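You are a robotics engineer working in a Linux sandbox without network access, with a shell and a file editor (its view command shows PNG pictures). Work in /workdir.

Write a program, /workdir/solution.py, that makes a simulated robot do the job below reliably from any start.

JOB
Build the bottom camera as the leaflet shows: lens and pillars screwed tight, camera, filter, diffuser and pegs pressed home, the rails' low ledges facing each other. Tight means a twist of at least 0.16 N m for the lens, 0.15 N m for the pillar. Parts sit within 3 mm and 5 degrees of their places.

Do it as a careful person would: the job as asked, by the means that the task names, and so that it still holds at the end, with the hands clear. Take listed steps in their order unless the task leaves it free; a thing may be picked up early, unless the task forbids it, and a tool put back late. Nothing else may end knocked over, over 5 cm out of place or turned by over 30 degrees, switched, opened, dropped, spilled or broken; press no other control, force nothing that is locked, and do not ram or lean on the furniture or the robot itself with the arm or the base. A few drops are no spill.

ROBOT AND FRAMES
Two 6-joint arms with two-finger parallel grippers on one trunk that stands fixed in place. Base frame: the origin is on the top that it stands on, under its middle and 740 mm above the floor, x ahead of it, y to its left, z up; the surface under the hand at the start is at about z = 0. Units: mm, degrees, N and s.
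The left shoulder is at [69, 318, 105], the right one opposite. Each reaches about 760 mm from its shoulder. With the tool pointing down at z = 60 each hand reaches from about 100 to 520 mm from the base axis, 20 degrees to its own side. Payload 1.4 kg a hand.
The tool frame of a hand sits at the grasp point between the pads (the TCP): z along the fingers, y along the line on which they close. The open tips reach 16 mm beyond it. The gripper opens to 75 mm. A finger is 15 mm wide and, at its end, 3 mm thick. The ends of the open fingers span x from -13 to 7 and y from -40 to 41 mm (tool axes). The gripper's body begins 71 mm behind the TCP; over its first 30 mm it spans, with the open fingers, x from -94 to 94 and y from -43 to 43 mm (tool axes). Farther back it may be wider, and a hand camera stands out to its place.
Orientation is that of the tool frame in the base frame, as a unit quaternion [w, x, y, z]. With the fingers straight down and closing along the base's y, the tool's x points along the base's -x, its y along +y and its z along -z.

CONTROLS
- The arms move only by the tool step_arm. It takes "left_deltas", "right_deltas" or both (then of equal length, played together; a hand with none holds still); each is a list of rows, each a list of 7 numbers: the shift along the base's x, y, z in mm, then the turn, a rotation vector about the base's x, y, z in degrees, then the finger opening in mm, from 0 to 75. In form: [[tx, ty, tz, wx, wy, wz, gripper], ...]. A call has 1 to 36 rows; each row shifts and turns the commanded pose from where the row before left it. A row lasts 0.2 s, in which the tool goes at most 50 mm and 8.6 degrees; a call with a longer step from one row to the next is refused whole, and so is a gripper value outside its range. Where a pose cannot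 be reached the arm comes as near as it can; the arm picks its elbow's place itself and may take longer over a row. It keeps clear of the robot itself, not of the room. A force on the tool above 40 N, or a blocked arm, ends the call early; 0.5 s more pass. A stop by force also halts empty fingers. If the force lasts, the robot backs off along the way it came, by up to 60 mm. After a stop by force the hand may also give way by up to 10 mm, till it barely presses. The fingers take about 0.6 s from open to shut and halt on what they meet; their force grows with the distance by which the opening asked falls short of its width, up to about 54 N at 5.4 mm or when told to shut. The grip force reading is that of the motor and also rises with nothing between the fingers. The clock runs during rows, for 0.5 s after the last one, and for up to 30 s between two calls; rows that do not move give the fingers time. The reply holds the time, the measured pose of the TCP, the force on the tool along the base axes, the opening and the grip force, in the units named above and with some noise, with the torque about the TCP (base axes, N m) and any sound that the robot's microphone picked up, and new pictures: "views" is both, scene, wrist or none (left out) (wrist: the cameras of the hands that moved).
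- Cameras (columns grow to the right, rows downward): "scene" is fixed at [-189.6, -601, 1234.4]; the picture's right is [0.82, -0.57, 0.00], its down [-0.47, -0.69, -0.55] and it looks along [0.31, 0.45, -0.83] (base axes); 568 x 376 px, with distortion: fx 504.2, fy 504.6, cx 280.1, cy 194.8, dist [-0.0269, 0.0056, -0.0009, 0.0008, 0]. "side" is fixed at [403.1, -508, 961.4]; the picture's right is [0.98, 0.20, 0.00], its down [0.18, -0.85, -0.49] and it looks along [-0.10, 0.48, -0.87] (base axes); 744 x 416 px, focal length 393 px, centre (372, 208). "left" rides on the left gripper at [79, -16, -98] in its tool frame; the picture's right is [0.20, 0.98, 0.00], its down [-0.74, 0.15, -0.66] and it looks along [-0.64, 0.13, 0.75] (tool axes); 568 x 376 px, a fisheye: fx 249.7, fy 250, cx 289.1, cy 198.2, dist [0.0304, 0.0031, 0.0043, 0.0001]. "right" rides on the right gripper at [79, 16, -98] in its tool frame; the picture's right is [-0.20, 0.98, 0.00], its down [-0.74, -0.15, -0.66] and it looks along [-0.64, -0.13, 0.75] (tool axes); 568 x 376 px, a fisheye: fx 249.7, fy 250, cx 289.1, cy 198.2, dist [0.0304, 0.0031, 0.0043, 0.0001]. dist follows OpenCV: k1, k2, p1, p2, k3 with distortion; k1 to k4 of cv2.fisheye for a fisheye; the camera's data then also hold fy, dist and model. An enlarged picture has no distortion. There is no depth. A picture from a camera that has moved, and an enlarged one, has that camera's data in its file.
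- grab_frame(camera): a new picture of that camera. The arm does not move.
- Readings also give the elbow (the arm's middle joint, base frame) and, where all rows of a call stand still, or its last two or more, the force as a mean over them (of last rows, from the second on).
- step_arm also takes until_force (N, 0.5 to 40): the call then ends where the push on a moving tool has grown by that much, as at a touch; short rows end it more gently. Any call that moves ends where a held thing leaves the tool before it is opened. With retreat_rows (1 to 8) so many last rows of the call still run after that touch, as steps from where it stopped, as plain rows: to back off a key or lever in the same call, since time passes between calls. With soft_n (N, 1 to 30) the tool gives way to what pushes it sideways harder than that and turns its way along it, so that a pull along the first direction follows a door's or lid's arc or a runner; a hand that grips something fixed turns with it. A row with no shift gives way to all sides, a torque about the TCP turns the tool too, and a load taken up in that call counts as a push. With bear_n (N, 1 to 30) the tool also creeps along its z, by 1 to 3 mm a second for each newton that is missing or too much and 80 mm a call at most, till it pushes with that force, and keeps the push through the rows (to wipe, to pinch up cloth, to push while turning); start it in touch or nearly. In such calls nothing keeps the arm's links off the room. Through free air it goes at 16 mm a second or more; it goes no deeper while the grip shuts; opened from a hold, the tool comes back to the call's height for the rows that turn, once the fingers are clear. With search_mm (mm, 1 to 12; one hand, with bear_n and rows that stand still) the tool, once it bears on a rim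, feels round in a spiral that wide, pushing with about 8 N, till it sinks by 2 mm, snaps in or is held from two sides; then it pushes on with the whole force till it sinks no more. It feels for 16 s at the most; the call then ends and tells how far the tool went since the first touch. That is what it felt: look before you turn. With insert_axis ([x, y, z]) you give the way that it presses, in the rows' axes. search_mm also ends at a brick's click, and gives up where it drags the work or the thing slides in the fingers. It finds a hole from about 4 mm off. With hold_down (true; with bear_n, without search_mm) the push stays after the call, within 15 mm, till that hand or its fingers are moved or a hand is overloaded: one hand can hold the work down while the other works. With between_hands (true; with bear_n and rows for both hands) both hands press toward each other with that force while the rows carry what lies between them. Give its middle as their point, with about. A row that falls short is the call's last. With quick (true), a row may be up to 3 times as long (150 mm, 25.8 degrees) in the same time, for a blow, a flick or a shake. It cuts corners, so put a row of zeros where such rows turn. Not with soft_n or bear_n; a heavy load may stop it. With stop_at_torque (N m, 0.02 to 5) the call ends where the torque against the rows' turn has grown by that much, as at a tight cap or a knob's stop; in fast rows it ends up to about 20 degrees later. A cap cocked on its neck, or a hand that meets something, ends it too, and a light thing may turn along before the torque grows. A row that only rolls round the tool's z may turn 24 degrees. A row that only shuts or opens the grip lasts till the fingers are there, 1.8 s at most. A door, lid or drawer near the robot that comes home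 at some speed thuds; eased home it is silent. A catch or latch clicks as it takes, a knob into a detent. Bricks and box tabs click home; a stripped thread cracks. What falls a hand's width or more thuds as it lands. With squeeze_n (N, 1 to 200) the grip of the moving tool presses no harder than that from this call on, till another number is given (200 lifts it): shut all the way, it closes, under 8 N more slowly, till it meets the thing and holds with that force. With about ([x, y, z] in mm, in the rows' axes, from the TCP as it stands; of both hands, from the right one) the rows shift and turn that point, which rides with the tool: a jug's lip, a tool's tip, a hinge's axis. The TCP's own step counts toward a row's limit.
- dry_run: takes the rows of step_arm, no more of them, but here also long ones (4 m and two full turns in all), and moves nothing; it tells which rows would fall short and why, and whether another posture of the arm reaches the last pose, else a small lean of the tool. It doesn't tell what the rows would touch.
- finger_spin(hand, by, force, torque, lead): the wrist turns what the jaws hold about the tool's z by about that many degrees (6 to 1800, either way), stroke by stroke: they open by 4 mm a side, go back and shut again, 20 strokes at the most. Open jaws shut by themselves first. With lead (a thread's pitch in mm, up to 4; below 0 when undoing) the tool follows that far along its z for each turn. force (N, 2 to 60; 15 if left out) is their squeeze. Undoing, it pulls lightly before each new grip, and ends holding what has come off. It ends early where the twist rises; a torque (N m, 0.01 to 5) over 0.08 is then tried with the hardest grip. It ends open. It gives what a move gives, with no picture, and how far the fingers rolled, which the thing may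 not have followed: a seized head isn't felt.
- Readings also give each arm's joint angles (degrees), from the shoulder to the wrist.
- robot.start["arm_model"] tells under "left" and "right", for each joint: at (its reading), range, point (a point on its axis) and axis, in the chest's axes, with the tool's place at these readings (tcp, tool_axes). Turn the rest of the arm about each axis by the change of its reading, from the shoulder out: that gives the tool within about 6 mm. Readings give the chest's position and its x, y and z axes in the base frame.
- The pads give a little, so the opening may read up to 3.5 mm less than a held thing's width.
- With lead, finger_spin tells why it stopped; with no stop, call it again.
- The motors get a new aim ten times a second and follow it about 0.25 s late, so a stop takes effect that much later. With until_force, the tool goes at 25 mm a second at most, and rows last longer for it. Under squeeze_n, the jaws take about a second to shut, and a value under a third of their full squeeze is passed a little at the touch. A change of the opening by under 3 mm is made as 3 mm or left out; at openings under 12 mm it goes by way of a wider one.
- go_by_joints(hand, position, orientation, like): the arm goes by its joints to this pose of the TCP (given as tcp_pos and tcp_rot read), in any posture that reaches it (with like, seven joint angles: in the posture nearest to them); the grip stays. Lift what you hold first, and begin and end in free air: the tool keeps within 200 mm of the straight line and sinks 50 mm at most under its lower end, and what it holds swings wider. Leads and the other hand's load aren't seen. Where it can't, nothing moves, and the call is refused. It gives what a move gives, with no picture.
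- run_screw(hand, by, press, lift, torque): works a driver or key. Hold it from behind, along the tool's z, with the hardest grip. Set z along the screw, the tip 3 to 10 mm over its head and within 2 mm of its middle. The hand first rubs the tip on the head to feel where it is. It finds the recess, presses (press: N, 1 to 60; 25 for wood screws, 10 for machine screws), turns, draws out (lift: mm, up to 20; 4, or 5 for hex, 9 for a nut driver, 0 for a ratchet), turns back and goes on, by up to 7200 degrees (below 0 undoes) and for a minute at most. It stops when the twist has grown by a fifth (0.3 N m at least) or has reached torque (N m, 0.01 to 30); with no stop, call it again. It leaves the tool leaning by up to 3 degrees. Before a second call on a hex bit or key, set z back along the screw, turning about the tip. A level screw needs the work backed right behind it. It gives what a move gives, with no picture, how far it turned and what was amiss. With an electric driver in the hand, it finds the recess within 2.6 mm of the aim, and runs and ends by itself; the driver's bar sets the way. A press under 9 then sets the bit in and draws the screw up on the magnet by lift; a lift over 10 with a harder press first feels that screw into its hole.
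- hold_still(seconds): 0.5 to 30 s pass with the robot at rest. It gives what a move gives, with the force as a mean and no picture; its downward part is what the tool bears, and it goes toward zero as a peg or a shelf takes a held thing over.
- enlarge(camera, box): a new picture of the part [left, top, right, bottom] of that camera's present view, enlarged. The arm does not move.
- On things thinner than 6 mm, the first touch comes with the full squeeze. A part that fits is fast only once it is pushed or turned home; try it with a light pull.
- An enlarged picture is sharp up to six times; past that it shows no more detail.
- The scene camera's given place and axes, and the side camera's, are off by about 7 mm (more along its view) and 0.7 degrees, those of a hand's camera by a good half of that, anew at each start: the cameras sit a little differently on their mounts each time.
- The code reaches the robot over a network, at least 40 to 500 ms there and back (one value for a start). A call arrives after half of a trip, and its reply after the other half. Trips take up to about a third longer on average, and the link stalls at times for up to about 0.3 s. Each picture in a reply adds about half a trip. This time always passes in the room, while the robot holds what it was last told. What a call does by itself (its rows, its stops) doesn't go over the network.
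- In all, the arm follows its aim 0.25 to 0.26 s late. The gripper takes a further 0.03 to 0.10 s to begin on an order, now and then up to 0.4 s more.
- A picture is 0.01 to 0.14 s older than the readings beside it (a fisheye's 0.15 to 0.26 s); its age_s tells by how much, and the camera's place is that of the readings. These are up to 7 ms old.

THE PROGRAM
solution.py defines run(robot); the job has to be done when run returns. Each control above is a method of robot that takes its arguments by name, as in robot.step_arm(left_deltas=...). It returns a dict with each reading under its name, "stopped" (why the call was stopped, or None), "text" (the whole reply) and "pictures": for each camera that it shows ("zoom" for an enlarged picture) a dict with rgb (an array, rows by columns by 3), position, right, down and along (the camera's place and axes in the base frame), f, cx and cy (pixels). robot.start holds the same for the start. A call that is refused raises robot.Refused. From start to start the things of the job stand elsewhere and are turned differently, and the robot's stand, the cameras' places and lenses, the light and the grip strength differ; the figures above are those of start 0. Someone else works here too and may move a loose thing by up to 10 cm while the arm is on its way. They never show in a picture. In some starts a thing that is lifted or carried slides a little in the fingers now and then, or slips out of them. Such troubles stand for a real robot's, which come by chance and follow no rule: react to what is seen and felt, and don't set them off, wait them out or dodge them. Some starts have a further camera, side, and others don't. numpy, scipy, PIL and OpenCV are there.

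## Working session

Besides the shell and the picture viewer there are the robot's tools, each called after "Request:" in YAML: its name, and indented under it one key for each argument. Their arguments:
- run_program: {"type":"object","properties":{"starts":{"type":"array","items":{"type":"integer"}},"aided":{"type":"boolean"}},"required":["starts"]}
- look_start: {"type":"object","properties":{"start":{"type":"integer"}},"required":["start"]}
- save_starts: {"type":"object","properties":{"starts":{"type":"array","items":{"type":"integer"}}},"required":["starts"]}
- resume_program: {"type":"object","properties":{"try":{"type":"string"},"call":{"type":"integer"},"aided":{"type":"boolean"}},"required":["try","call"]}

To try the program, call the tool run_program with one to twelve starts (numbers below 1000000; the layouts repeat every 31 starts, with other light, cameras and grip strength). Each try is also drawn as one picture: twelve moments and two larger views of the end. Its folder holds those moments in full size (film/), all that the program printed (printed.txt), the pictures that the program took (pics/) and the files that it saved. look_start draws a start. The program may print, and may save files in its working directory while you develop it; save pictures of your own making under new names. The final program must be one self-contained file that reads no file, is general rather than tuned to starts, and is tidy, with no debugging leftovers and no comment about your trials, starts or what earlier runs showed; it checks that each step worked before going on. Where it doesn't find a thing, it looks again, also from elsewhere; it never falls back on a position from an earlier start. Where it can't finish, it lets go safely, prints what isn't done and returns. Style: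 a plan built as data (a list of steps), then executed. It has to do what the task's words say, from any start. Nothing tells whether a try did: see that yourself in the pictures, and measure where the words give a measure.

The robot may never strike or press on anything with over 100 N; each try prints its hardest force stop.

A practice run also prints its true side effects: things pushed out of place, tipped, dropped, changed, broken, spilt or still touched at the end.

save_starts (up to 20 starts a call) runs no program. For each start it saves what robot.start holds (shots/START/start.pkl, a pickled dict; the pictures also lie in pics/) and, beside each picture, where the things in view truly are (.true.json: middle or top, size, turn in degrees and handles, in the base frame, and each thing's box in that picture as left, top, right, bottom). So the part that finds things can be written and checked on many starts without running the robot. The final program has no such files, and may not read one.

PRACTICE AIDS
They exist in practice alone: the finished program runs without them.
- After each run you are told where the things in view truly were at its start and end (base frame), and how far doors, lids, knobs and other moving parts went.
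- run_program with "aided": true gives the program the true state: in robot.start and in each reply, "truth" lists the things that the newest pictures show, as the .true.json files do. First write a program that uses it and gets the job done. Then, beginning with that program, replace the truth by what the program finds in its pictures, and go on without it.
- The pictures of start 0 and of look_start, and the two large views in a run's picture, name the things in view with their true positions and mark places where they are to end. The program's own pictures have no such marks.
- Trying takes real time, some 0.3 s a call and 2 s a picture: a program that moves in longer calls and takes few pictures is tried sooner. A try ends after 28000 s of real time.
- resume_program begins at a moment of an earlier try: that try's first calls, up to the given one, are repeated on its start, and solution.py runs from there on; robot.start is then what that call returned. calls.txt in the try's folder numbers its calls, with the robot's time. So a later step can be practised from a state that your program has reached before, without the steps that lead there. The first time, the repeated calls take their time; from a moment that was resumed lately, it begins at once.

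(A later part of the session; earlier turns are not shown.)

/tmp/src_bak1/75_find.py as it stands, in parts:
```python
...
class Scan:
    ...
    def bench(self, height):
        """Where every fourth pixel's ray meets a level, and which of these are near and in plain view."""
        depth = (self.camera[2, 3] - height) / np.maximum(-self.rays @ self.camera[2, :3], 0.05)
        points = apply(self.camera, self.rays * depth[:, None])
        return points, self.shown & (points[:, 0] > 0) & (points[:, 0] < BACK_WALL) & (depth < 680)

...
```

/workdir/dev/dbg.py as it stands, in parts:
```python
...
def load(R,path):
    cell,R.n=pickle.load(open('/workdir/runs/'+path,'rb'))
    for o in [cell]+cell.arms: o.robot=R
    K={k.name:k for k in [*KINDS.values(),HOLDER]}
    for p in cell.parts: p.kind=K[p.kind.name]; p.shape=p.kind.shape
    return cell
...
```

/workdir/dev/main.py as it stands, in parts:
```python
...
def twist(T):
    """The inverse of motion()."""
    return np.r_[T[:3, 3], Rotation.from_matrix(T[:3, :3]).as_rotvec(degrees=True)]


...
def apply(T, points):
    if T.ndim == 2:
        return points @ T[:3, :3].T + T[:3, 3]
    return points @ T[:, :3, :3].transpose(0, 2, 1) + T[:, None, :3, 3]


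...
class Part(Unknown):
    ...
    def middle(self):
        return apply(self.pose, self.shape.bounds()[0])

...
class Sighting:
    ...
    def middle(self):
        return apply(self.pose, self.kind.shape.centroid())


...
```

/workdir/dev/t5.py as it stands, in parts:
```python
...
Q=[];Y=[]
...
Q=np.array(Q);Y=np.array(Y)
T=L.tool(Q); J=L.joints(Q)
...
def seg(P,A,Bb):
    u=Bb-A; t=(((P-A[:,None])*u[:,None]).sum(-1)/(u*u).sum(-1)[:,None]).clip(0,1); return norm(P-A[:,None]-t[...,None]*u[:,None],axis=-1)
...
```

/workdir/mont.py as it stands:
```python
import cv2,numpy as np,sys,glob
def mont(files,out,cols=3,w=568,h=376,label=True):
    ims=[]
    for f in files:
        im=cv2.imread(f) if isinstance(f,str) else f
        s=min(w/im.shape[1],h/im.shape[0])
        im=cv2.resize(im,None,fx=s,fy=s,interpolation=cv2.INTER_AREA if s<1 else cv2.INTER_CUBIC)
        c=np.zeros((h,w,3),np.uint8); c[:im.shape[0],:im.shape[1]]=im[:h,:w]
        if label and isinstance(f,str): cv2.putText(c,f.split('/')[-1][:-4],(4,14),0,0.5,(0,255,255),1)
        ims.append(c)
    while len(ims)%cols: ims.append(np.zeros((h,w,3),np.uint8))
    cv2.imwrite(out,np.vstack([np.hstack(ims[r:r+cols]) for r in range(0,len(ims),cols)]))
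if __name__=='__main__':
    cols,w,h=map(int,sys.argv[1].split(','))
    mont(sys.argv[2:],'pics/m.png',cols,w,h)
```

```bash
cd /workdir/dev; cat > t6.py <<'EOF'
from t5 import *
k=(mg>45)&((up<110)|(col<60)); Qk,Yk,Jk,Tk=Q[k],Y[k]==1,J[k],T[k]; print(Yk.sum(),(~Yk).sum())
def box(X,half):
    q=np.abs(X)-half; return norm(q.clip(0),axis=-1)+q.max(-1).clip(None,0)
def model(p,parts=False):
    pts=np.array([(x,y*p[2],p[3]) for x in (p[0],(p[0]+p[1])/2,p[1]) for y in (-1,1)]+[(-5,-p[4],10),(-5,p[4],10),(p[5],0,-105),(-40,-30,-35),(-40,30,-35)])
    X=apply(Tk,pts); low=Jk[:,0]*(1,1,0)
    g=np.array([seg(X,Jk[:,0],Jk[:,1]).min(1)-p[6],seg(X,low,Jk[:,0]).min(1)-p[7],box(X-L.foot,p[8:11]).min(1)-p[11]])
    return g if parts else g.min(0)
def loss(p): g=model(p); return np.logaddexp(0,np.where(Yk,g,-g)/2).clip(None,6).mean()
p=np.array([-90,5,38,-80,20,80,58,55,30,110,50,20.]); best=loss(p); rng=np.random.default_rng(0); t0=time.time()
while time.time()-t0<60:
    q=p+rng.normal(size=12)*(rng.random(12)<.3)*rng.choice([1,3,8]); l=loss(q)
    if l<best: p,best=q,l
g=model(p); print(p,best,'missed',[int((Yk&(g>m)).sum()) for m in (0,3,6,10)],'over',[int((~Yk&(g<m)).sum()) for m in (0,3,6,10)],np.bincount(model(p,True).argmin(0)[Yk]))
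for i in np.flatnonzero(Yk&(g>6))[:12]: print(Qk[i].round(),model(p,True)[:,i].round(),Tk[i,:3,3].round())
EOF
time python t6.py
```

```text
521 1827
[-86.09   0.59  49.36 -54.18  34.85  89.55  49.43  58.53  24.    98.48  43.56  25.1 ] 0.24889379620309826 missed [99, 63, 43, 26] over [80, 144, 218, 328] [104 330  87]
[ -20.  117. -124.   17.    2.   16.] [10.  9. 83.] [206. 265.  64.]
[  42.  123. -122.    8.    8.   21.] [23. 27. 43.] [128. 411.  89.]
[  15.  124. -122.   14.    3.   12.] [ 10.  15. 101.] [200. 356.  93.]
[ -64.  114. -123.   11.    7.   17.] [16. 26. 13.] [148. 195.  70.]
[   1.  123. -130.   15.   -0.   33.] [23. 14. 63.] [185. 326.  52.]
[ -86.  117. -119.   -2.   19.    8.] [ 7. 19. 16.] [126. 211. 104.]
[ -42.  122. -125.    6.    8.   22.] [19.  9. 31.] [164. 259.  79.]
[  35.  117. -122.   17.   -5.   11.] [ 8.  7. 84.] [196. 388.  75.]
[ -24.  150. -130.   28.  -17.   31.] [23. 14. 82.] [215. 200. 135.]
[ -79.  158. -125.   21.   20.   12.] [20. 18. 98.] [152. 170. 174.]
[ -81.   52. -148.   43.   60.   94.] [77. 23. 26.] [233. 264. -11.]
[  64.  117. -119.    4.  -29.   33.] [11. 14. 60.] [166. 386.  98.]
real	1m2.494s
user	1m1.266s
sys	0m0.953s
```

```bash
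cd /workdir/dev; sed -i 's/(p\[5\],0,-105)/(p[5],p[12],p[13]),(p[14],p[15],p[16])/; s/30,110,50,20.\])/30,110,50,20.,-20,-105,60,-15,-130])/; s/size=12/size=17/; s/rng.random(12)<.3/rng.random(17)<.2/; s/p=np.array(\[-90,5,38,-80,20,80,58,55/p=np.array([-88,2,45,-58,30,95,52,58/' t6.py; time python t6.py
```

```text
521 1827
[ -84.99   -3.63   47.71  -58.83   35.85   81.01   62.67   39.84   30.68  100.27   51.45   18.42  -19.08 -119.01   67.03  -19.27 -143.6 ] 0.11174623590571615 missed [56, 16, 4, 2] over [49, 116, 190, 327] [412   1 108]
[ -81.   52. -148.   43.   60.   94.] [61. 37. 23.] [233. 264. -11.]
[ -74.   75. -143.   11.   59.   77.] [15. 26. 20.] [238. 274.  67.]
[ -59.   78. -122.   -3.  -46.  -24.] [28. 55.  7.] [ -4. 148.  98.]
[  47.  109. -134.   22.   -2.  -21.] [12. 37.  7.] [152. 366.  11.]
real	1m2.095s
user	1m1.616s
sys	0m0.457s
```

```bash
cd /workdir; W(){ awk -F'[][ ]' -v a=$2 -v b=$3 '$2>=a && $2<=b' runs/031_start$1/log.txt | grep -E "obs (${4:-pillar})|miss|TEXT|TROUBLE|CONFIRM|RENEW|REL|ROUTE|PUSH" | cut -c1-170; }; W 1 1884 1912; sed -n '1885,1900p' runs/031_start1/texts.txt | cut -c1-230; echo; W 3 365 396;  sed -n '368,386p' runs/031_start3/texts.txt | cut -c1-230
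```

```text
[1884 3839]      obs pillar OK  q0.73 v1.0 s2 [-1.07  1.59  1.16  0.25  0.56 -0.02] 0.85s
[1884 3839]    REL END [   0.94    0.58    1.41    0.03   -0.06 -137.42] pillar [150, 213, 61] yaw 132 tilt 0 z [14, 107]
[1884 3839] ROUTE pillar [('left', 13, array([395., 292.,   0.,   0.,   0., -39.])), ('left', 2, array([259., 201.,  14.,  -0.,   0.,  80.]))] 9.6
[1887 3854]      obs pillar OK  q0.78 v1.0 s7 [-0.65  3.03  0.47  0.24 -0.02 -0.17] 0.80s
[1889 3857]      obs pillar OK  q0.75 v1.0 s1 [ 0.21 -0.55 -0.32  0.04 -0.01 -0.3 ] 0.69s
[1889 3857]       miss [-0.72  5.78 19.47 -0.34  0.35  0.04] sag [0. 0. 0. 0. 0. 0.]
[1891 3860]      obs pillar OK  q0.79 v1.0 s0 [ 0.01  0.41 -0.28  0.13 -0.03 -0.27] 0.79s
[1891 3860]       miss [-2.86 -1.55 -1.22 -0.33  0.35 -0.14] sag [ 0.05  0.41  0.02  0.11 -0.   -0.31]
[1893 3864]      obs pillar OK  q0.75 v1.0 s0 [-0.06  0.26  0.03  0.02 -0.01 -0.13] 0.94s
[1893 3864]       miss [-1.54 -0.54  0.48  0.1   0.11  0.3 ] sag [-0.    0.34  0.01  0.21 -0.   -0.25]
[1896 3868]      obs pillar OK  q0.70 v0.8 s2 [-0.65  0.38 -0.3  -0.54 -0.08 -0.98] 0.79s
[1897 3876]    TEXT step_arm heard: thud | stopped in row 26 (left hand): the held thing left the tool; the commanded pose is now the measured one
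[1897 3876] TROUBLE the arm was stopped: stopped in row 26 (left hand): the held thing left the tool; the commanded pose is now the measured one
[1906 3888]      obs pillar OK  q0.63 v1.0 s18 [19.57 21.57  0.71  0.05 -0.58  0.03] 0.74s
[1906 3888] ROUTE pillar [('left', 2, array([259., 201.,  14.,  -0.,   0.,  80.]))] 1.1
[1909 3896]      obs pillar OK  q0.51 v1.0 s2 [ 1.68 -2.16  0.79  0.22 -0.36  0.3 ] 0.76s
[1911 3899]      obs pillar OK  q0.54 v1.0 s1 [ 1.1  -0.54  0.62  0.13 -0.12  0.27] 1.03s
[1911 3899]       miss [-2.85  2.07 18.45 -0.02  0.38 -0.4 ] sag [0. 0. 0. 0. 0. 0.]
1885 step_arm {'left_deltas': (3, [0.0, 0.0, 0.0, 0.0, 0.0, 0.0]), 'squeeze_n': 200} [] ('l', [53.9, -14.8, 0.0, 119.2, 83.1, 92.6, -14.4], [-1.6, 2.3, -1.3], [-0.08, -0.02, 0.08], 39.3)
1886 step_arm {'left_deltas': (34, [77.7, 146.0, -70.6, -65.2, 53.2, 130.1])} [] ('l', [-38.2, 9.1, 0.0, 120.4, 73.9, 74.5, 36.1], [0.6, -1.7, 1.6], [-0.03, 0.03, 0.08], 39.3)
1887 enlarge {'camera': 'left'} []
1888 step_arm {'left_deltas': (6, [-1.5, -5.8, -20.0, 0.8, 0.6, 0.3])} [] ('l', [-37.6, 10.1, 0.0, 124.0, 68.8, 74.8, 36.7], [-0.2, 0.9, 1.3], [-0.06, -0.02, -0.03], 39.3)
1889 enlarge {'camera': 'left'} []
1890 step_arm {'left_deltas': (8, [-0.8, -5.8, -16.5, 0.8, -1.8, -1.3])} [] ('l', [-36.5, 11.6, 0.0, 127.7, 63.3, 74.5, 37.4], [1.8, 4.0, -0.9], [-0.08, 0.03, 0.05], 39.3)
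1891 enlarge {'camera': 'left'} []
1892 step_arm {'left_deltas': (8, [1.4, 0.9, 0.7, 0.4, -0.3, 0.1])} [] ('l', [-36.5, 11.1, 0.0, 127.5, 63.4, 74.6, 37.8], [1.0, 2.1, -0.7], [-0.06, 0.06, 0.08], 39.3)
1893 enlarge {'camera': 'left'} []
1894 step_arm {'left_deltas': (3, [0.0, 0.0, 0.0, -0.0, -0.0, 0.0]), 'squeeze_n': 200} [] ('l', [-36.4, 11.1, 0.0, 127.5, 63.3, 74.5, 37.6], [1.6, 2.4, 0.1], [-0.07, 0.04, 0.02], 25.0)
1895 step_arm {'left_deltas': (6, [2.5, 0.0, 33.1, -0.6, -0.1, 0.0])} [] ('l', [-36.3, 8.3, 0.0, 124.1, 69.1, 74.6, 37.4], [-0.3, 0.4, -3.2], [0.02, -0.08, 0.06], 25.0)
1896 enlarge {'camera': 'left'} []
1897 step_arm {'left_deltas': (28, [147.8, -60.8, 27.2, 73.2, -61.9, -50.8])} ['heard: thud', 'stopped in row 26 (left hand): the held thing left the tool; the commanded pose is now the measured one'] ('l', [8.2, -27.1, 0.0, 154.8
1898 step_arm {'left_deltas': (3, [0.0, 0.0, 0.0, -0.0, -0.0, 0.0]), 'squeeze_n': 200} [] ('l', [8.1, -27.2, 0.0, 154.8, -12.0, 102.8, 9.1], [0.1, 0.0, 0.8], [0.0, 0.0, 0.0], 0.0)
1899 step_arm {'left_deltas': (6, [-20.2, -1.8, -34.5, 0.2, 7.4, -0.9])} [] ('l', [8.2, -26.1, 0.0, 156.3, -9.4, 102.7, 9.2], [0.8, 0.7, 1.9], [0.02, -0.08, 0.01], 0.0)
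1900 step_arm {'left_deltas': (3, [0.0, 0.0, 0.0, 0.0, -0.0, 0.0]), 'squeeze_n': 200} [] ('l', [8.2, -26.1, 0.0, 156.3, -9.4, 102.6, 9.2], [0.9, 0.0, 1.6], [0.05, -0.1, 0.02], 38.9)

[365 820]      obs pillar OK  q0.77 v0.7 s0 [ 0.03 -0.01  0.01  0.14 -0.01 -0.  ] 0.05s
[365 820]       miss [-1.51  4.58 11.26  1.77  0.59 -0.11] sag [0. 0. 0. 0. 0. 0.]
[367 823]      obs pillar OK  q0.75 v0.7 s0 [-0.    0.04 -0.03  0.1   0.03  0.  ] 0.03s
[367 823]       miss [ 0.16  1.35 -2.78  0.51 -0.18 -0.02] sag [ 0.33  0.12  0.09  0.2  -0.51  0.04]
[371 832]      obs pillar OK  q0.66 v1.0 s5 [-0.33 -0.14  1.83  0.1  -0.28 -0.02] 0.23s
[373 843] RENEW [-0.31  4.16 -6.12  5.69  1.19 -0.51]
[376 845]      obs pillar OK  q0.58 v1.0 s7 [ 0.2   3.1   0.58 -0.09 -0.03 -0.05] 0.22s
[378 847]      obs pillar OK  q0.60 v1.0 s2 [ 0.09 -0.82  0.34 -0.28  0.01 -0.01] 0.38s
[378 847]       miss [ 0.51  1.78 20.38  0.69  0.21  0.06] sag [0. 0. 0. 0. 0. 0.]
[380 851]      obs pillar OK  q0.58 v1.0 s1 [-1.37  0.98 -0.52 -0.02 -0.28  0.13] 0.45s
[380 851]       miss [ 1.37  1.47 -4.82  0.72  0.31 -0.14] sag [ 0.02  0.36  0.22 -0.14  0.03  0.05]
[382 854]      obs pillar OK  q0.60 v1.0 s1 [-0.05 -1.27  0.43 -0.15 -0.2   0.02] 0.49s
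[382 854]       miss [ 0.53  1.34 -0.33  0.22 -0.02 -0.36] sag [ 0.07  0.42  0.13 -0.07 -0.03 -0.09]
[384 858]    TEXT step_arm stopped in row 6 (left hand): the held thing left the tool; the commanded pose is now the measured one
[384 858] TROUBLE the arm was stopped: stopped in row 6 (left hand): the held thing left the tool; the commanded pose is now the measured one
[394 878]      obs pillar OK  q0.69 v1.0 s11 [ 5.06 -2.1   0.62  0.18  0.15 -0.  ] 0.23s
[394 878] ROUTE pillar [('left', 1, array([ 163.,   41.,   14.,   -0.,    0., -156.]))] 1.0
368 step_arm {'left_deltas': (12, [-3.4, 12.6, -35.2, 5.5, 2.3, 0.1])} [] ('l', [81.1, -15.9, 0.0, 154.0, -21.1, 105.1, 11.0], [-2.7, 4.6, 8.7], [0.36, 0.03, 0.09], 25.0)
369 step_arm {'left_deltas': (3, [0.0, 0.0, 0.0, 0.0, 0.0, 0.0]), 'squeeze_n': 200} [] ('l', [81.2, -16.0, 0.0, 154.0, -21.2, 105.3, 10.8], [-0.8, -0.2, 0.5], [0.02, -0.03, 0.02], 39.0)
370 step_arm {'left_deltas': (12, [-9.6, 10.3, 60.0, -4.9, -1.2, 0.3])} [] ('l', [84.0, -29.1, 0.0, 156.8, -14.9, 108.3, 11.2], [1.1, 0.4, -2.5], [-0.05, 0.01, -0.04], 39.0)
371 enlarge {'camera': 'left'} []
372 step_arm {'left_deltas': (3, [0.0, 0.0, 0.0, 0.0, 0.0, -0.0]), 'squeeze_n': 200} [] ('l', [84.0, -29.2, 0.0, 156.8, -14.9, 108.3, 11.2], [0.9, 0.3, -3.6], [-0.07, -0.03, -0.06], 39.0)
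373 step_arm {'left_deltas': (31, [12.5, -33.8, 3.2, 48.5, 39.0, 19.7])} [] ('l', [72.5, 22.7, 0.0, 77.8, 73.0, 91.7, 24.5], [0.3, 0.1, 1.2], [0.06, -0.02, -0.04], 39.0)
374 go_by_joints {'hand': 'left', 'position': [155.50000000000003, -48.29999999999992, 118.89999999999995], 'orientation': [0.04800064801312222, 0.4060054811109928, 0.9120123122493236, -0.03300044550902161]} [] ('l', [72.5, 22.7, 
375 step_arm {'left_deltas': (3, [0.4, -1.0, 1.1, 3.7, 3.0, -0.5])} [] ('l', [72.2, 26.3, 0.0, 72.6, 78.3, 90.4, 23.9], [-2.1, 4.4, -2.7], [-0.06, -0.08, 0.02], 39.0)
376 enlarge {'camera': 'left'} []
377 step_arm {'left_deltas': (6, [-0.8, 4.6, -20.2, -1.2, -0.4, 0.1])} [] ('l', [72.1, 26.2, 0.0, 78.4, 73.4, 90.4, 23.9], [0.4, -4.3, 0.3], [0.04, -0.04, 0.03], 39.0)
378 enlarge {'camera': 'left'} []
379 step_arm {'left_deltas': (9, [-1.7, -1.5, -22.0, 0.2, -1.1, -0.8])} [] ('l', [72.2, 26.7, 0.0, 83.1, 68.1, 90.4, 24.0], [1.6, -5.3, 1.2], [0.01, 0.05, 0.05], 39.0)
380 enlarge {'camera': 'left'} []
381 step_arm {'left_deltas': (7, [-1.0, 0.1, 2.7, -0.4, -0.2, -0.0])} [] ('l', [72.5, 26.1, 0.0, 83.1, 68.1, 90.6, 23.9], [1.7, -4.9, 0.8], [0.02, 0.05, 0.05], 39.0)
382 enlarge {'camera': 'left'} []
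383 step_arm {'left_deltas': (3, [0.0, 0.0, 0.0, -0.0, 0.0, 0.0]), 'squeeze_n': 200} [] ('l', [72.5, 25.9, 0.0, 83.3, 67.9, 90.6, 23.9], [2.7, -5.9, 1.1], [0.02, 0.05, -0.01], 25.0)
384 step_arm {'left_deltas': (6, [-0.2, 0.1, 34.2, -0.5, -0.2, -0.2])} ['stopped in row 6 (left hand): the held thing left the tool; the commanded pose is now the measured one'] ('l', [72.6, 25.4, 0.0, 77.8, 73.9, 90.9, 23.7], [0.
385 step_arm {'left_deltas': (3, [0.0, 0.0, 0.0, -0.0, 0.0, 0.0]), 'squeeze_n': 200} [] ('l', [72.5, 25.5, 0.0, 77.9, 73.8, 90.8, 23.8], [0.3, -0.3, -0.4], [0.01, 0.02, 0.01], 7.0)
386 step_arm {'left_deltas': (1, [1.3, -1.2, 4.2, -0.6, -1.1, -0.6])} [] ('l', [72.6, 25.5, 0.0, 77.8, 73.8, 91.2, 23.8], [0.0, 0.9, 1.0], [-0.01, 0.05, -0.01], 7.0)
```

```bash
cd /workdir; W(){ awk -F'[][ ]' -v a=$2 -v b=$3 '$2>=a && $2<=b' runs/031_start$1/log.txt | grep -E "obs (${4:-pillar})|miss|TEXT|TROUBLE|CONFIRM|RENEW|REL|ROUTE|PUSH" | cut -c1-150; }; W 3 857 880 | head -40; grep CONFIRM runs/031_start3/log.txt | head -30 | cut -c1-120; ls runs/031_start3/ov | awk '$1>"0856" && $1<"0880"' | xargs
```

```text
[857 1864]      obs pillar OK  q0.72 v1.0 s4 [-2.33  1.65 -0.11  0.18  0.38  0.  ] 0.73s
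[857 1864]      obs pillar BAD q0.10 v0.5 s1 [-0.11  0.37  0.14 -0.03  0.02 -0.08] 0.02s
[857 1864]      obs pillar BAD q0.46 v0.8 s6 [-0.81  0.6   0.58  0.05  0.06 -0.11] 0.03s
[857 1864]    REL END [-0.55 -2.17 -0.07 -0.37  0.32 75.  ] pillar [257, 197, 61] yaw -173 tilt 0 z [14, 107]
[857 1864] ROUTE pillar [('left', 12, array([242., 403.,   0.,   0.,   0.,  75.])), ('left', 1, array([ 295.,   99.,   14.,    0.,   -0., -156.]))] 14
[860 1877]      obs pillar BAD q0.08 v1.0 s12 [ 2.65 -4.84  0.2  -0.02  0.01 17.78] 0.26s
[861 1877]      obs pillar BAD q0.07 v1.0 s12 [ 5.66 -8.7   0.18 -0.01 -0.05 14.81] 0.25s
[861 1877] TROUBLE the pillar is not where it was
[869 1888]      obs pillar BAD q0.09 v1.0 s12 [ 4.12 -7.19  0.11 -0.05 -0.02 15.9 ] 0.47s
[870 1888]      obs pillar OK  q0.60 v1.0 s3 [-0.52 -9.77 -0.08 -0.14 -0.09 -4.48] 0.34s
[870 1888]      obs pillar OK  q0.60 v1.0 s3 [ 3.99 -5.51 -0.   -0.18 -0.13 -4.69] 0.21s
[870 1888]      obs pillar OK  q0.15 v1.0 s10 [ 0.9   2.66  0.5  -0.09 -0.06 15.39] 0.22s
[870 1888]      obs pillar OK  q0.11 v1.0 s2 [-1.28  2.26 -0.34  0.03  0.07  4.01] 0.21s
[870 1888]      obs pillar OK  q0.09 v1.0 s1 [ 3.22 -5.47  0.   -0.03 -0.02 -0.02] 0.31s
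[870 1888]      obs pillar OK  q0.15 v1.0 s14 [ -6.96 -18.01  -0.09  -0.18   0.04  -0.09] 0.21s
[870 1888]      obs pillar OK  q0.15 v1.0 s1 [ 3.01 -0.81  0.   -0.2   0.03  0.  ] 0.21s
[872 1896]      obs pillar BAD q0.11 v1.0 s12 [-2.56  6.13  0.34 -0.11  0.1  24.35] 0.46s
[873 1896]      obs pillar OK  q0.55 v0.9 s7 [ 10.89  -1.46   0.19   0.01   0.07 -11.7 ] 0.44s
[873 1896]      obs pillar OK  q0.46 v0.9 s5 [ -0.59 -13.82  -0.28   0.02   0.02 -12.01] 0.23s
[873 1896]      obs pillar OK  q0.16 v1.0 s7 [12.59  6.34  0.04  0.07 -0.09 -4.02] 0.19s
[873 1896]      obs pillar OK  q0.13 v1.0 s4 [11.5  -5.04  0.26 -0.05 -0.03  5.89] 0.19s
[873 1896]      obs pillar OK  q0.19 v0.8 s0 [-2.43  0.62 -0.18  0.02 -0.02 -0.  ] 0.13s
[873 1896]      obs pillar OK  q0.20 v0.9 s1 [ 4.6   2.37  0.04  0.07 -0.11  0.01] 0.17s
[873 1896]      obs pillar OK  q0.31 v0.8 s2 [-0.67 -6.49  0.3  -0.16  0.07 -0.03] 0.15s
[875 1900]      obs pillar OK  q0.33 v1.0 s11 [-9.87 11.68 -0.37 -0.35  0.53  0.05] 0.19s
[875 1900]    CONFIRM pillar [552.84 370.97  40.4 ] 0.17 [0.33] 0.0
[877 1904]      obs pillar BAD q0.06 v1.0 s12 [ 9.84 -5.68 -0.21 -0.09  0.01 15.25] 0.74s
[878 1904]      obs pillar OK  q0.50 v0.9 s4 [-1.06 -7.5  -0.65 -0.09  0.07 -3.35] 0.28s
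[878 1904]      obs pillar OK  q0.65 v0.9 s7 [ -0.92 -15.7   -0.48  -0.11   0.04  -4.09] 0.13s
[878 1904]      obs pillar OK  q0.15 v1.0 s1 [ 3.21  2.85  0.11  0.04 -0.03 -0.  ] 0.14s
[878 1904]      obs pillar OK  q0.11 v1.0 s1 [ 3.04 -3.32  0.03 -0.09 -0.07 -0.04] 0.14s
[72 205]    CONFIRM plate [ 381.05 -129.52   14.7 ] 0.58 [0.83] 0.0
[75 213]    CONFIRM peg holder [413.09 376.26   6.76] 0.82 [0.92] 0.0
[78 218]    CONFIRM ring light [ 254.27 -351.99   14.01] 0.6 [0.71] 0.0
[80 221]    CONFIRM diffuser [ 457.98 -340.36   10.12] 0.77 [0.58] 0.0
[83 230]    CONFIRM rail [451.66  64.34   6.8 ] 0.56 [0.86 0.72] 37.5
[85 232]    CONFIRM rail [501.76 126.75   6.81] 0.58 [0.89 0.65] 42.2
[87 235]    CONFIRM camera [372.13   5.2   21.69] 0.56 [0.72] 0.0
[89 240]    CONFIRM filter [481.8  568.48   5.85] 0.47 [0.78] 0.0
[91 243]    CONFIRM lens [188.76 460.59  16.99] 0.54 [0.73 0.5 ] 14.7
[93 248]    CONFIRM pillar [380.28 119.83  13.  ] 0.6 [0.3  0.34] 3.5
[95 251]    CONFIRM pillar [283.92 316.36  13.  ] 0.67 [0.49 0.58] 4.6
[97 255]    CONFIRM pillar [283.92 316.36  13.  ] 0.67 [0.46 0.35] 12.0
[99 258]    CONFIRM pillar [373.32  99.9   13.  ] 0.45 [0.59 0.49] 8.6
[101 262]    CONFIRM pillar [583.98 445.34  13.  ] 0.52 [0.53 0.78] -6.9
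[103 267]    CONFIRM pillar [583.98 445.34  13.  ] 0.52 [0.75 0.65] -3.7
[107 273]    CONFIRM pillar [583.98 445.34  13.  ] 0.52 [0.58 0.46] 6.0
[109 279]    CONFIRM pillar [583.98 445.34  13.  ] 0.52 [0.79 0.75] 7.9
[111 283]    CONFIRM pillar [261.88 482.68  13.  ] 0.52 [0.24 0.67] -7.3
[875 1900]    CONFIRM pillar [552.84 370.97  40.4 ] 0.17 [0.33] 0.0
[907 1993]    CONFIRM pillar [556.96 358.35  13.  ] 0.58 [0.26 0.29] 2.7
[909 1995]    CONFIRM pillar [537.08 386.33  13.  ] 0.34 [0.19 0.29] -5.5
[912 2003]    CONFIRM pillar [ 269.52 -163.81   13.  ] 0.29 [0.26 0.29] -2.5
[940 2071]    CONFIRM pillar [ -81.5  -372.25   13.  ] 0.32 [0.29 0.29] -1.8
[943 2082]    CONFIRM pillar [ 270.7  -205.27   13.  ] 0.22 [0.53 0.64] -6.8
[945 2090]    CONFIRM pillar [ 270.7  -205.27   13.  ] 0.22 [0.43 0.61] -12.7
[956 2120]    CONFIRM pillar [553.03 -96.51  40.41] 0.25 [0.22] 0.0
[958 2122]    CONFIRM pillar [520.24 -94.37  40.39] 0.19 [0.09] 0.0
[963 2130]    CONFIRM pillar [284.6  -79.86  13.  ] 0.31 [0.32 0.25] 6.6
[965 2132]    CONFIRM pillar [ 227.7  -169.81   40.39] 0.17 [0.11] 0.0
[967 2135]    CONFIRM pillar [ 523.77 -100.1    40.39] 0.16 [0.19] 0.0
0857.jpg 0860.jpg 0861.jpg 0869.jpg 0870.jpg 0872.jpg 0873.jpg 0875.jpg 0877.jpg 0878.jpg
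```

```bash
cd /workdir; W(){ awk -F'[][ ]' -v a=$2 -v b=$3 '$2>=a && $2<=b' runs/031_start$1/log.txt | grep -E "obs (${4:-pillar})|TEXT|TROUBLE|CONFIRM|RENEW|REL|ROUTE|PUSH" | cut -c1-130; }; W 5 1464 1582;  ls runs/031_start5/ov | awk '$1>"1464" && $1<"1582"' | xargs
```

```text
[1464 3416]      obs pillar OK  q0.67 v1.0 s2 [-1.52 -1.39  0.01 -0.75  0.17  0.  ] 0.43s
[1464 3416]      obs pillar OK  q0.76 v0.7 s0 [-0.11 -0.14  0.24  0.04  0.05 -0.15] 0.03s
[1464 3416]    REL END [ -0.35   0.22   0.41   0.33  -0.08 179.73] pillar [387, -166, 61] yaw -100 tilt 0 z [14, 107]
[1464 3416] ROUTE pillar [('left', 18, array([176., 377.,  13.,  57.,  76., -57.])), ('left', 11, array([221., -53.,   0.,   0.,  
[1468 3432]      obs pillar OK  q0.62 v1.0 s10 [-2.31 -2.48  2.89 -0.51 -0.03  0.1 ] 0.16s
[1470 3435]      obs pillar OK  q0.62 v1.0 s6 [-2.14 -1.11  1.24 -0.36 -0.02 -0.83] 0.42s
[1472 3439]      obs pillar OK  q0.62 v1.0 s7 [-0.93 -1.97  1.13 -0.2  -0.03 -0.29] 0.23s
[1474 3442]      obs pillar BAD q0.24 v0.9 s3 [ -5.54   0.26  -0.25   0.01  -0.   -13.53] 0.32s
[1475 3442]      obs pillar BAD q0.22 v0.8 s0 [ 0.75 -1.4  -0.33  0.16 -0.01  1.45] 0.31s
[1475 3442] TROUBLE the pillar is not where it was
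[1482 3455] RENEW [ 0.18  0.17 -2.14  1.03 -0.28  0.14]
[1485 3458]      obs pillar OK  q0.64 v1.0 s4 [ 9.74  0.82  0.73  0.6  -0.13  0.69] 0.32s
[1485 3458] ROUTE pillar [('left', 11, array([ 176., -109.,    0.,   -0.,   -0., -135.])), ('right', 0, array([ 293., -171.,   14.
[1488 3470]      obs pillar OK  q0.81 v1.0 s3 [ 0.43  1.5   1.67 -0.1  -0.04  0.59] 0.16s
[1490 3473]      obs pillar OK  q0.77 v1.0 s11 [-0.58 -2.1   2.1  -0.1  -0.02 -0.97] 0.42s
[1492 3477]      obs pillar OK  q0.77 v1.0 s9 [-0.08  2.74  0.89 -0.26 -0.    0.08] 0.56s
[1494 3481]      obs pillar OK  q0.71 v1.0 s1 [-0.03 -0.18 -0.76  0.14  0.   -0.  ] 0.66s
[1496 3486]      obs pillar OK  q0.71 v1.0 s0 [-0.08  0.08 -0.12  0.04 -0.    0.01] 0.61s
[1498 3490]      obs pillar OK  q0.74 v1.0 s0 [ 0.08 -0.4   0.21 -0.13  0.   -0.03] 0.58s
[1501 3496]      obs pillar OK  q0.50 v0.8 s16 [  0.57  -3.78 -34.55  31.21  16.72  -1.25] 0.74s
[1504 3506]      obs pillar BAD q0.39 v0.9 s1 [-2.22  8.44 -1.18  6.26  1.26  0.48] 0.87s
[1505 3506]      obs pillar BAD q0.43 v0.8 s5 [-6.95 24.01  0.95 18.97  4.96  1.15] 1.11s
[1505 3506] TROUBLE the pillar is not where it was
[1509 3515] ROUTE pillar [('left', 11, array([ 157., -166.,    0.,   -0.,   -0., -122.])), ('right', 0, array([ 293., -171.,   14.
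[1511 3520]      obs pillar BAD q0.39 v0.9 s1 [-1.23  6.1  -0.91  4.12  0.42  0.36] 0.89s
[1512 3520]      obs pillar BAD q0.37 v0.9 s6 [-2.84 13.63  7.79 12.89  1.6   1.28] 0.69s
[1512 3520] TROUBLE the pillar is not where it was
[1516 3528] ROUTE pillar [('left', 11, array([217., -98.,   0.,   0.,   0., 140.])), ('right', 0, array([ 293., -171.,   14.,    0
[1518 3533]      obs pillar OK  q0.47 v0.8 s1 [-2.48  6.96 -0.51  4.41  1.27  0.21] 0.87s
[1520 3537]      obs pillar OK  q0.47 v0.8 s0 [-1.76  4.88 -0.21  3.17  1.14 -0.1 ] 0.29s
[1522 3540]      obs pillar OK  q0.48 v0.8 s0 [-1.98  5.51  0.02  3.34  1.13  0.01] 0.34s
[1524 3544]      obs pillar OK  q0.43 v0.8 s0 [-0.83  2.23 -1.23  2.74  1.13 -0.17] 0.30s
[1528 3552]      obs pillar BAD q0.22 v1.0 s7 [ 6.41 16.34 -0.39 -0.18 -0.31 -0.  ] 0.56s
[1529 3552]      obs pillar BAD q0.17 v1.0 s5 [-12.17   2.5   -0.65   0.13  -0.53  -0.  ] 0.52s
[1529 3552] TROUBLE the pillar is not where it was
[1538 3574]      obs pillar BAD q0.06 v1.0 s0 [-0.35 -1.1  -0.01 -0.03 -0.12 -0.  ] 0.54s
[1539 3574]      obs pillar OK  q0.40 v1.0 s2 [-5.26 -7.56 -0.51 -0.06  0.02  4.15] 0.55s
[1539 3574]      obs pillar OK  q0.39 v1.0 s3 [-5.88 -5.43 -1.02 -0.1   0.04 -0.62] 0.28s
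[1539 3574]      obs pillar OK  q0.26 v1.0 s0 [-0.04 -0.56  0.05  0.    0.01  0.99] 0.26s
[1539 3574]      obs pillar OK  q0.27 v1.0 s0 [-0.77  0.82  0.05 -0.    0.02  0.97] 0.25s
[1539 3574]      obs pillar OK  q0.29 v0.6 s3 [ 3.86  1.34 -0.44 -0.02 -0.08  5.02] 0.21s
[1539 3574]      obs pillar OK  q0.29 v0.5 s3 [10.21 -5.36 -0.51 -0.03 -0.08  6.88] 0.20s
[1539 3574]      obs pillar OK  q0.21 v0.6 s1 [ 0.43 -3.99 -0.29 -0.04 -0.03  0.26] 0.21s
[1539 3574]      obs pillar OK  q0.22 v0.7 s1 [ 3.07 -1.88 -0.51 -0.06 -0.04 -3.01] 0.24s
[1539 3574]      obs pillar OK  q0.35 v1.0 s1 [-2.9   0.63  0.03 -0.01 -0.01  6.67] 0.25s
[1539 3574]      obs pillar OK  q0.40 v1.0 s1 [ 6.78 -0.24  0.04 -0.04 -0.    7.34] 0.25s
[1539 3574]      obs pillar OK  q0.17 v1.0 s1 [-2.94 -1.97 -0.    0.3  -0.02  0.  ] 0.24s
[1539 3574]      obs pillar OK  q0.21 v1.0 s4 [-6.98 -7.29 -0.1  -0.01  0.01 -0.  ] 0.26s
[1539 3574]      obs pillar OK  q0.15 v1.0 s5 [-4.71 -9.74 -0.37 -0.05 -0.03  0.02] 0.26s
[1539 3574]      obs pillar OK  q0.15 v1.0 s1 [-0.45 -2.49  0.39  0.07  0.18  0.01] 0.26s
[1539 3574]      obs pillar OK  q0.16 v1.0 s1 [-1.66 -4.62 -0.03  0.24  0.06  0.03] 0.25s
[1541 3583]      obs pillar OK  q0.26 v1.0 s0 [ 3.45 -0.86 -0.32  0.    0.   -2.04] 0.24s
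[1541 3583]      obs pillar OK  q0.69 v1.0 s5 [ 0.56 -2.85  2.24  0.15  0.   -5.03] 0.22s
[1541 3583]    CONFIRM pillar [ 220.19 -100.35   12.99] 0.38 [0.26 0.69] -12.6
[1541 3583]      obs pillar OK  q0.68 v1.0 s4 [ 0.18  0.02  2.26  0.15  0.04 -0.  ] 0.21s
[1541 3583] ROUTE pillar [('right', 13, array([ 371., -478.,    0.,    0.,    0.,   81.])), ('right', 0, array([ 293., -171.,   14
[1544 3597]      obs pillar OK  q0.68 v1.0 s8 [ 3.1  -2.89  1.27 -0.11 -0.09  0.41] 0.43s
[1546 3600]      obs pillar OK  q0.71 v1.0 s2 [ 0.87 -0.6   0.23 -0.04 -0.02 -0.37] 0.56s
[1548 3604]      obs pillar OK  q0.71 v1.0 s3 [-1.26  0.53  0.6  -0.13 -0.09  0.25] 0.63s
[1550 3608]      obs pillar OK  q0.76 v1.0 s0 [-0.05  0.15  0.42 -0.08 -0.05 -0.05] 0.74s
[1552 3612]      obs pillar OK  q0.73 v1.0 s0 [ 0.12  0.05  0.19 -0.07 -0.04  0.06] 0.59s
[1555 3617]      obs pillar OK  q0.72 v0.7 s2 [-0.8   0.7   0.09 -0.32 -0.32 -0.53] 0.59s
[1558 3631]      obs pillar OK  q0.72 v0.7 s1 [-0.32  0.17  0.03  0.35  0.41 -0.04] 0.05s
[1560 3635]      obs pillar OK  q0.65 v0.7 s2 [-0.67 -0.02 -0.03  0.    0.41 -0.02] 0.06s
[1563 3640]      obs pillar OK  q0.79 v0.7 s1 [-7.64  3.16  0.26  2.9   7.22  0.05] 0.32s
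[1565 3644]      obs pillar OK  q0.73 v0.7 s2 [-0.63  0.21  0.04  0.29  0.62 -0.24] 0.05s
[1568 3653]    TEXT step_arm heard: thud
[1569 3653]      obs pillar BAD q0.34 v1.0 s8 [  2.04 -19.76   0.63   0.06  -0.07  -0.02] 0.62s
[1570 3653]      obs pillar BAD q0.33 v1.0 s9 [  1.42 -19.24   1.22   0.04  -0.15  -0.01] 0.62s
[1570 3653] TROUBLE the pillar is not where it was
[1578 3669]      obs pillar BAD q0.07 v1.0 s0 [ 0.64 -0.49  0.02 -0.1   0.04  0.  ] 0.45s
[1579 3669]      obs pillar OK  q0.57 v0.5 s4 [-9.98  1.93 -0.36  0.03  0.09 -0.32] 0.38s
[1579 3669]      obs pillar OK  q0.67 v0.7 s5 [-11.4    2.69  -0.19   0.03   0.1   -0.11] 0.25s
[1579 3669]      obs pillar OK  q0.25 v0.9 s1 [-2.02  1.08 -0.38  0.21 -0.08 -0.01] 0.25s
[1579 3669]      obs pillar OK  q0.18 v1.0 s0 [ 1.96 -0.44 -0.05  0.05 -0.02  0.01] 0.26s
[1581 3675]      obs pillar OK  q0.81 v1.0 s4 [-4.68  0.56  1.96  0.06  0.31 -0.29] 0.23s
[1581 3675]      obs pillar OK  q0.62 v1.0 s5 [-5.56  0.41  1.52  0.07  0.34 -0.29] 0.24s
[1581 3675]    CONFIRM pillar [ 321.15 -461.69   12.99] 0.66 [0.81 0.62] 9.8
[1581 3675]      obs pillar OK  q0.81 v1.0 s3 [-1.    0.06  1.95  0.06  0.28 -0.02] 0.24s
[1581 3675] ROUTE pillar [('right', 17, array([ 363., -468.,   13.,  108.,   33., -108.])), ('right', 12, array([ 117.,  -12.,    
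1464.jpg 1468.jpg 1470.jpg 1472.jpg 1474.jpg 1475.jpg 1485.jpg 1488.jpg 1490.jpg 1492.jpg 1494.jpg 1496.jpg 1498.jpg 1501.jpg 1504.jpg 1505.jpg 1511.jpg 1512.jpg 1518.jpg 1520.jpg 1522.jpg 1524.jpg 1528.jpg 1529.jpg 1538.jpg 1539.jpg 1541.jpg 1544.jpg 1546.jpg 1548.jpg 1550.jpg 1552.jpg 1555.jpg 1558.jpg 1560.jpg 1563.jpg 1565.jpg 1569.jpg 1570.jpg 1578.jpg 1579.jpg 1581.jpg
```

```bash
cd /workdir; A=runs/031_start5/ov; B=runs/031_start3/ov; python mont.py 4,420,420 $A/1468.jpg $A/1472.jpg $A/1474.jpg $A/1498.jpg $A/1501.jpg $A/1504.jpg $A/1560.jpg $A/1563.jpg $A/1565.jpg $A/1569.jpg $B/0860.jpg $B/0109.jpg; sed -n '1469,1474p;1499,1501p;1561,1568p' runs/031_start5/texts.txt | cut -c1-220
```

```text
1469 step_arm {'left_deltas': (7, [-0.6, -2.5, -27.3, -0.5, 0.1, 1.3])} [] ('l', [7.2, 52.1, 0.0, 49.6, 67.7, 92.4, -83.0], [-0.6, 0.4, 0.9], [-0.04, 0.02, -0.05], 38.9)
1470 enlarge {'camera': 'left'} []
1471 step_arm {'left_deltas': (8, [4.1, -1.5, -7.2, -0.5, -1.6, -0.6])} [] ('l', [7.0, 52.7, 0.0, 53.8, 63.6, 92.3, -83.5], [7.8, -0.2, 2.5], [-0.01, 0.1, -0.07], 38.9)
1472 enlarge {'camera': 'left'} []
1473 step_arm {'left_deltas': (8, [2.2, -1.2, 0.8, -0.5, -0.4, -0.3])} [] ('l', [6.7, 52.9, 0.0, 53.8, 60.8, 91.3, -84.1], [7.2, 0.3, -0.2], [-0.06, -0.01, -0.04], 38.9)
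1474 enlarge {'camera': 'left'} []
1499 step_arm {'left_deltas': (3, [0.0, 0.0, 0.0, -0.0, 0.0, 0.0]), 'squeeze_n': 200} [] ('l', [-11.9, 56.6, 0.0, 58.1, 59.0, 57.5, 111.0], [-2.5, -0.8, 2.9], [0.11, 0.09, 0.01], 24.8)
1500 step_arm {'left_deltas': (8, [6.8, -0.5, 52.8, -0.5, -3.1, -0.2])} [] ('l', [-11.9, 57.0, 0.0, 53.8, 64.2, 57.4, 110.9], [1.3, -0.3, -3.6], [0.11, 0.0, 0.08], 24.8)
1501 enlarge {'camera': 'left'} []
1561 step_arm {'right_deltas': (9, [-4.8, 1.6, -7.1, 0.7, 1.4, -0.3])} [] ('r', [-33.2, -16.8, 0.0, 156.4, -22.7, 83.1, -4.7], [-4.3, 2.4, 2.3], [0.03, 0.05, 0.07], 24.8)
1562 go_by_joints {'hand': 'right', 'position': [355.29999999999995, -473.69999999999993, 63.09999999999985], 'orientation': [0.5109310289663201, 0.17897583989231172, 0.8318877027396836, -0.12198353333442476]} [] ('r', [
1563 enlarge {'camera': 'right'} []
1564 step_arm {'right_deltas': (9, [-2.3, -0.4, -9.9, -3.0, -5.5, 0.0])} [] ('r', [-33.5, -14.7, 0.0, 163.1, -39.0, 83.1, -3.6], [-1.7, 2.5, 4.7], [0.13, 0.18, -0.1], 24.8)
1565 enlarge {'camera': 'right'} []
1566 step_arm {'right_deltas': (12, [-14.3, 9.4, -34.0, 3.4, 5.0, 0.4])} [] ('r', [-34.0, -12.1, 0.0, 164.1, -44.2, 81.4, -3.8], [-0.2, 3.0, 13.5], [0.8, 1.37, -0.27], 24.8)
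1567 step_arm {'right_deltas': (3, [0.0, 0.0, 0.0, -0.0, -0.0, -0.0]), 'squeeze_n': 200} [] ('r', [-34.0, -12.1, 0.0, 164.1, -44.1, 81.4, -3.7], [0.1, 2.8, 11.3], [0.81, 1.43, -0.19], 38.9)
1568 step_arm {'right_deltas': (12, [-7.8, 1.6, 60.9, -4.0, -7.0, 0.3])} ['heard: thud'] ('r', [-35.7, -29.2, 0.0, 165.5, -29.4, 79.8, -4.2], [3.0, -0.2, 0.4], [0.0, -0.05, -0.07], 38.9)
```

View /workdir/pics/m.png

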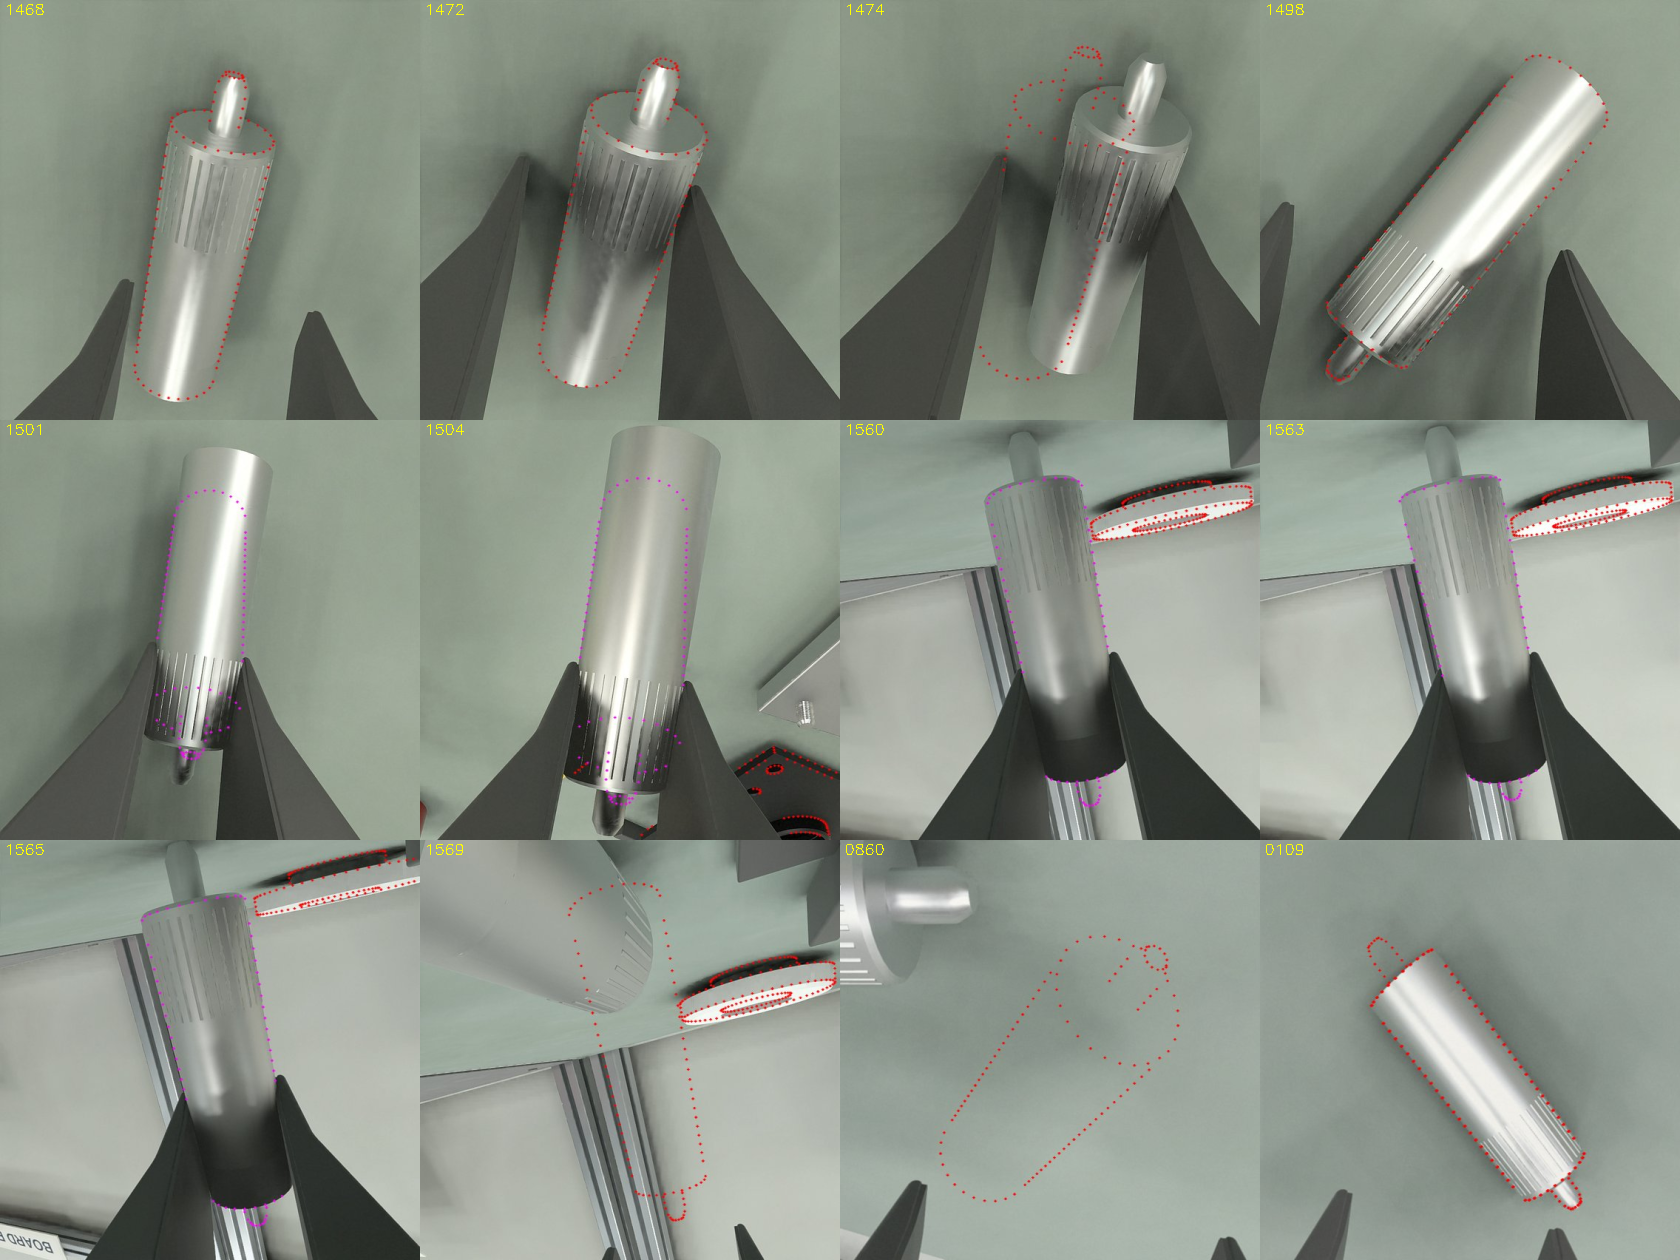

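```bash
cd /workdir; B=runs/031_start3/ov; python mont.py 3,560,380 $B/0870.jpg $B/0873.jpg $B/0907.jpg $B/0093.jpg $B/0943.jpg $B/0095.jpg; cd dev; python - <<'EOF'
from dbg import *
class R: pass
cell=load(R,'031_start3/c6.pkl')
print(twist(cell.bench.pose),twist(cell.bench.leaflet))
for p in cell.parts: print(p.kind.name,p.middle.round())
EOF
awk -F'[][ ]' '$2>=905 && $2<=909' ../runs/031_start3/log.txt | cut -c1-150
```

```text
[742.43 109.91   0.     0.     0.    -0.56] [567.2  107.89   0.     0.     0.    -1.78]
base [208. 119.  13.]
plate [ 380. -132.   21.]
peg holder [404. 375.   7.]
peg [392. 300.  39.]
peg [400. 350.  39.]
peg [408. 399.  39.]
peg [416. 449.  39.]
ring light [ 247. -360.   14.]
diffuser [ 451. -345.    8.]
rail [446.  63.   8.]
rail [492. 130.   8.]
camera [208. 119.  37.]
filter [208. 119. 102.]
lens [208. 119.  80.]
pillar [120. 140.  61.]
pillar [163.  40.  60.]
pillar [564. 437.  13.]
pillar [251. 200.  60.]
[907 1993]      obs pillar OK  q0.26 v1.0 s1 [-0.97 -6.42  0.1  -0.09 -0.05 -1.64] 0.11s
[907 1993]      obs pillar OK  q0.29 v1.0 s2 [ 0.96 -6.26 -0.62  0.04  0.12  2.6 ] 0.10s
[907 1993]    CONFIRM pillar [556.96 358.35  13.  ] 0.58 [0.26 0.29] 2.7
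[909 1995]      obs pillar OK  q0.19 v1.0 s2 [-0.97 -7.48  0.05 -0.03 -0.01  2.18] 0.12s
[909 1995]      obs pillar OK  q0.29 v1.0 s1 [ 2.9   1.81  0.86 -0.01 -0.07  6.01] 0.10s
[909 1995]    CONFIRM pillar [537.08 386.33  13.  ] 0.34 [0.19 0.29] -5.5
```

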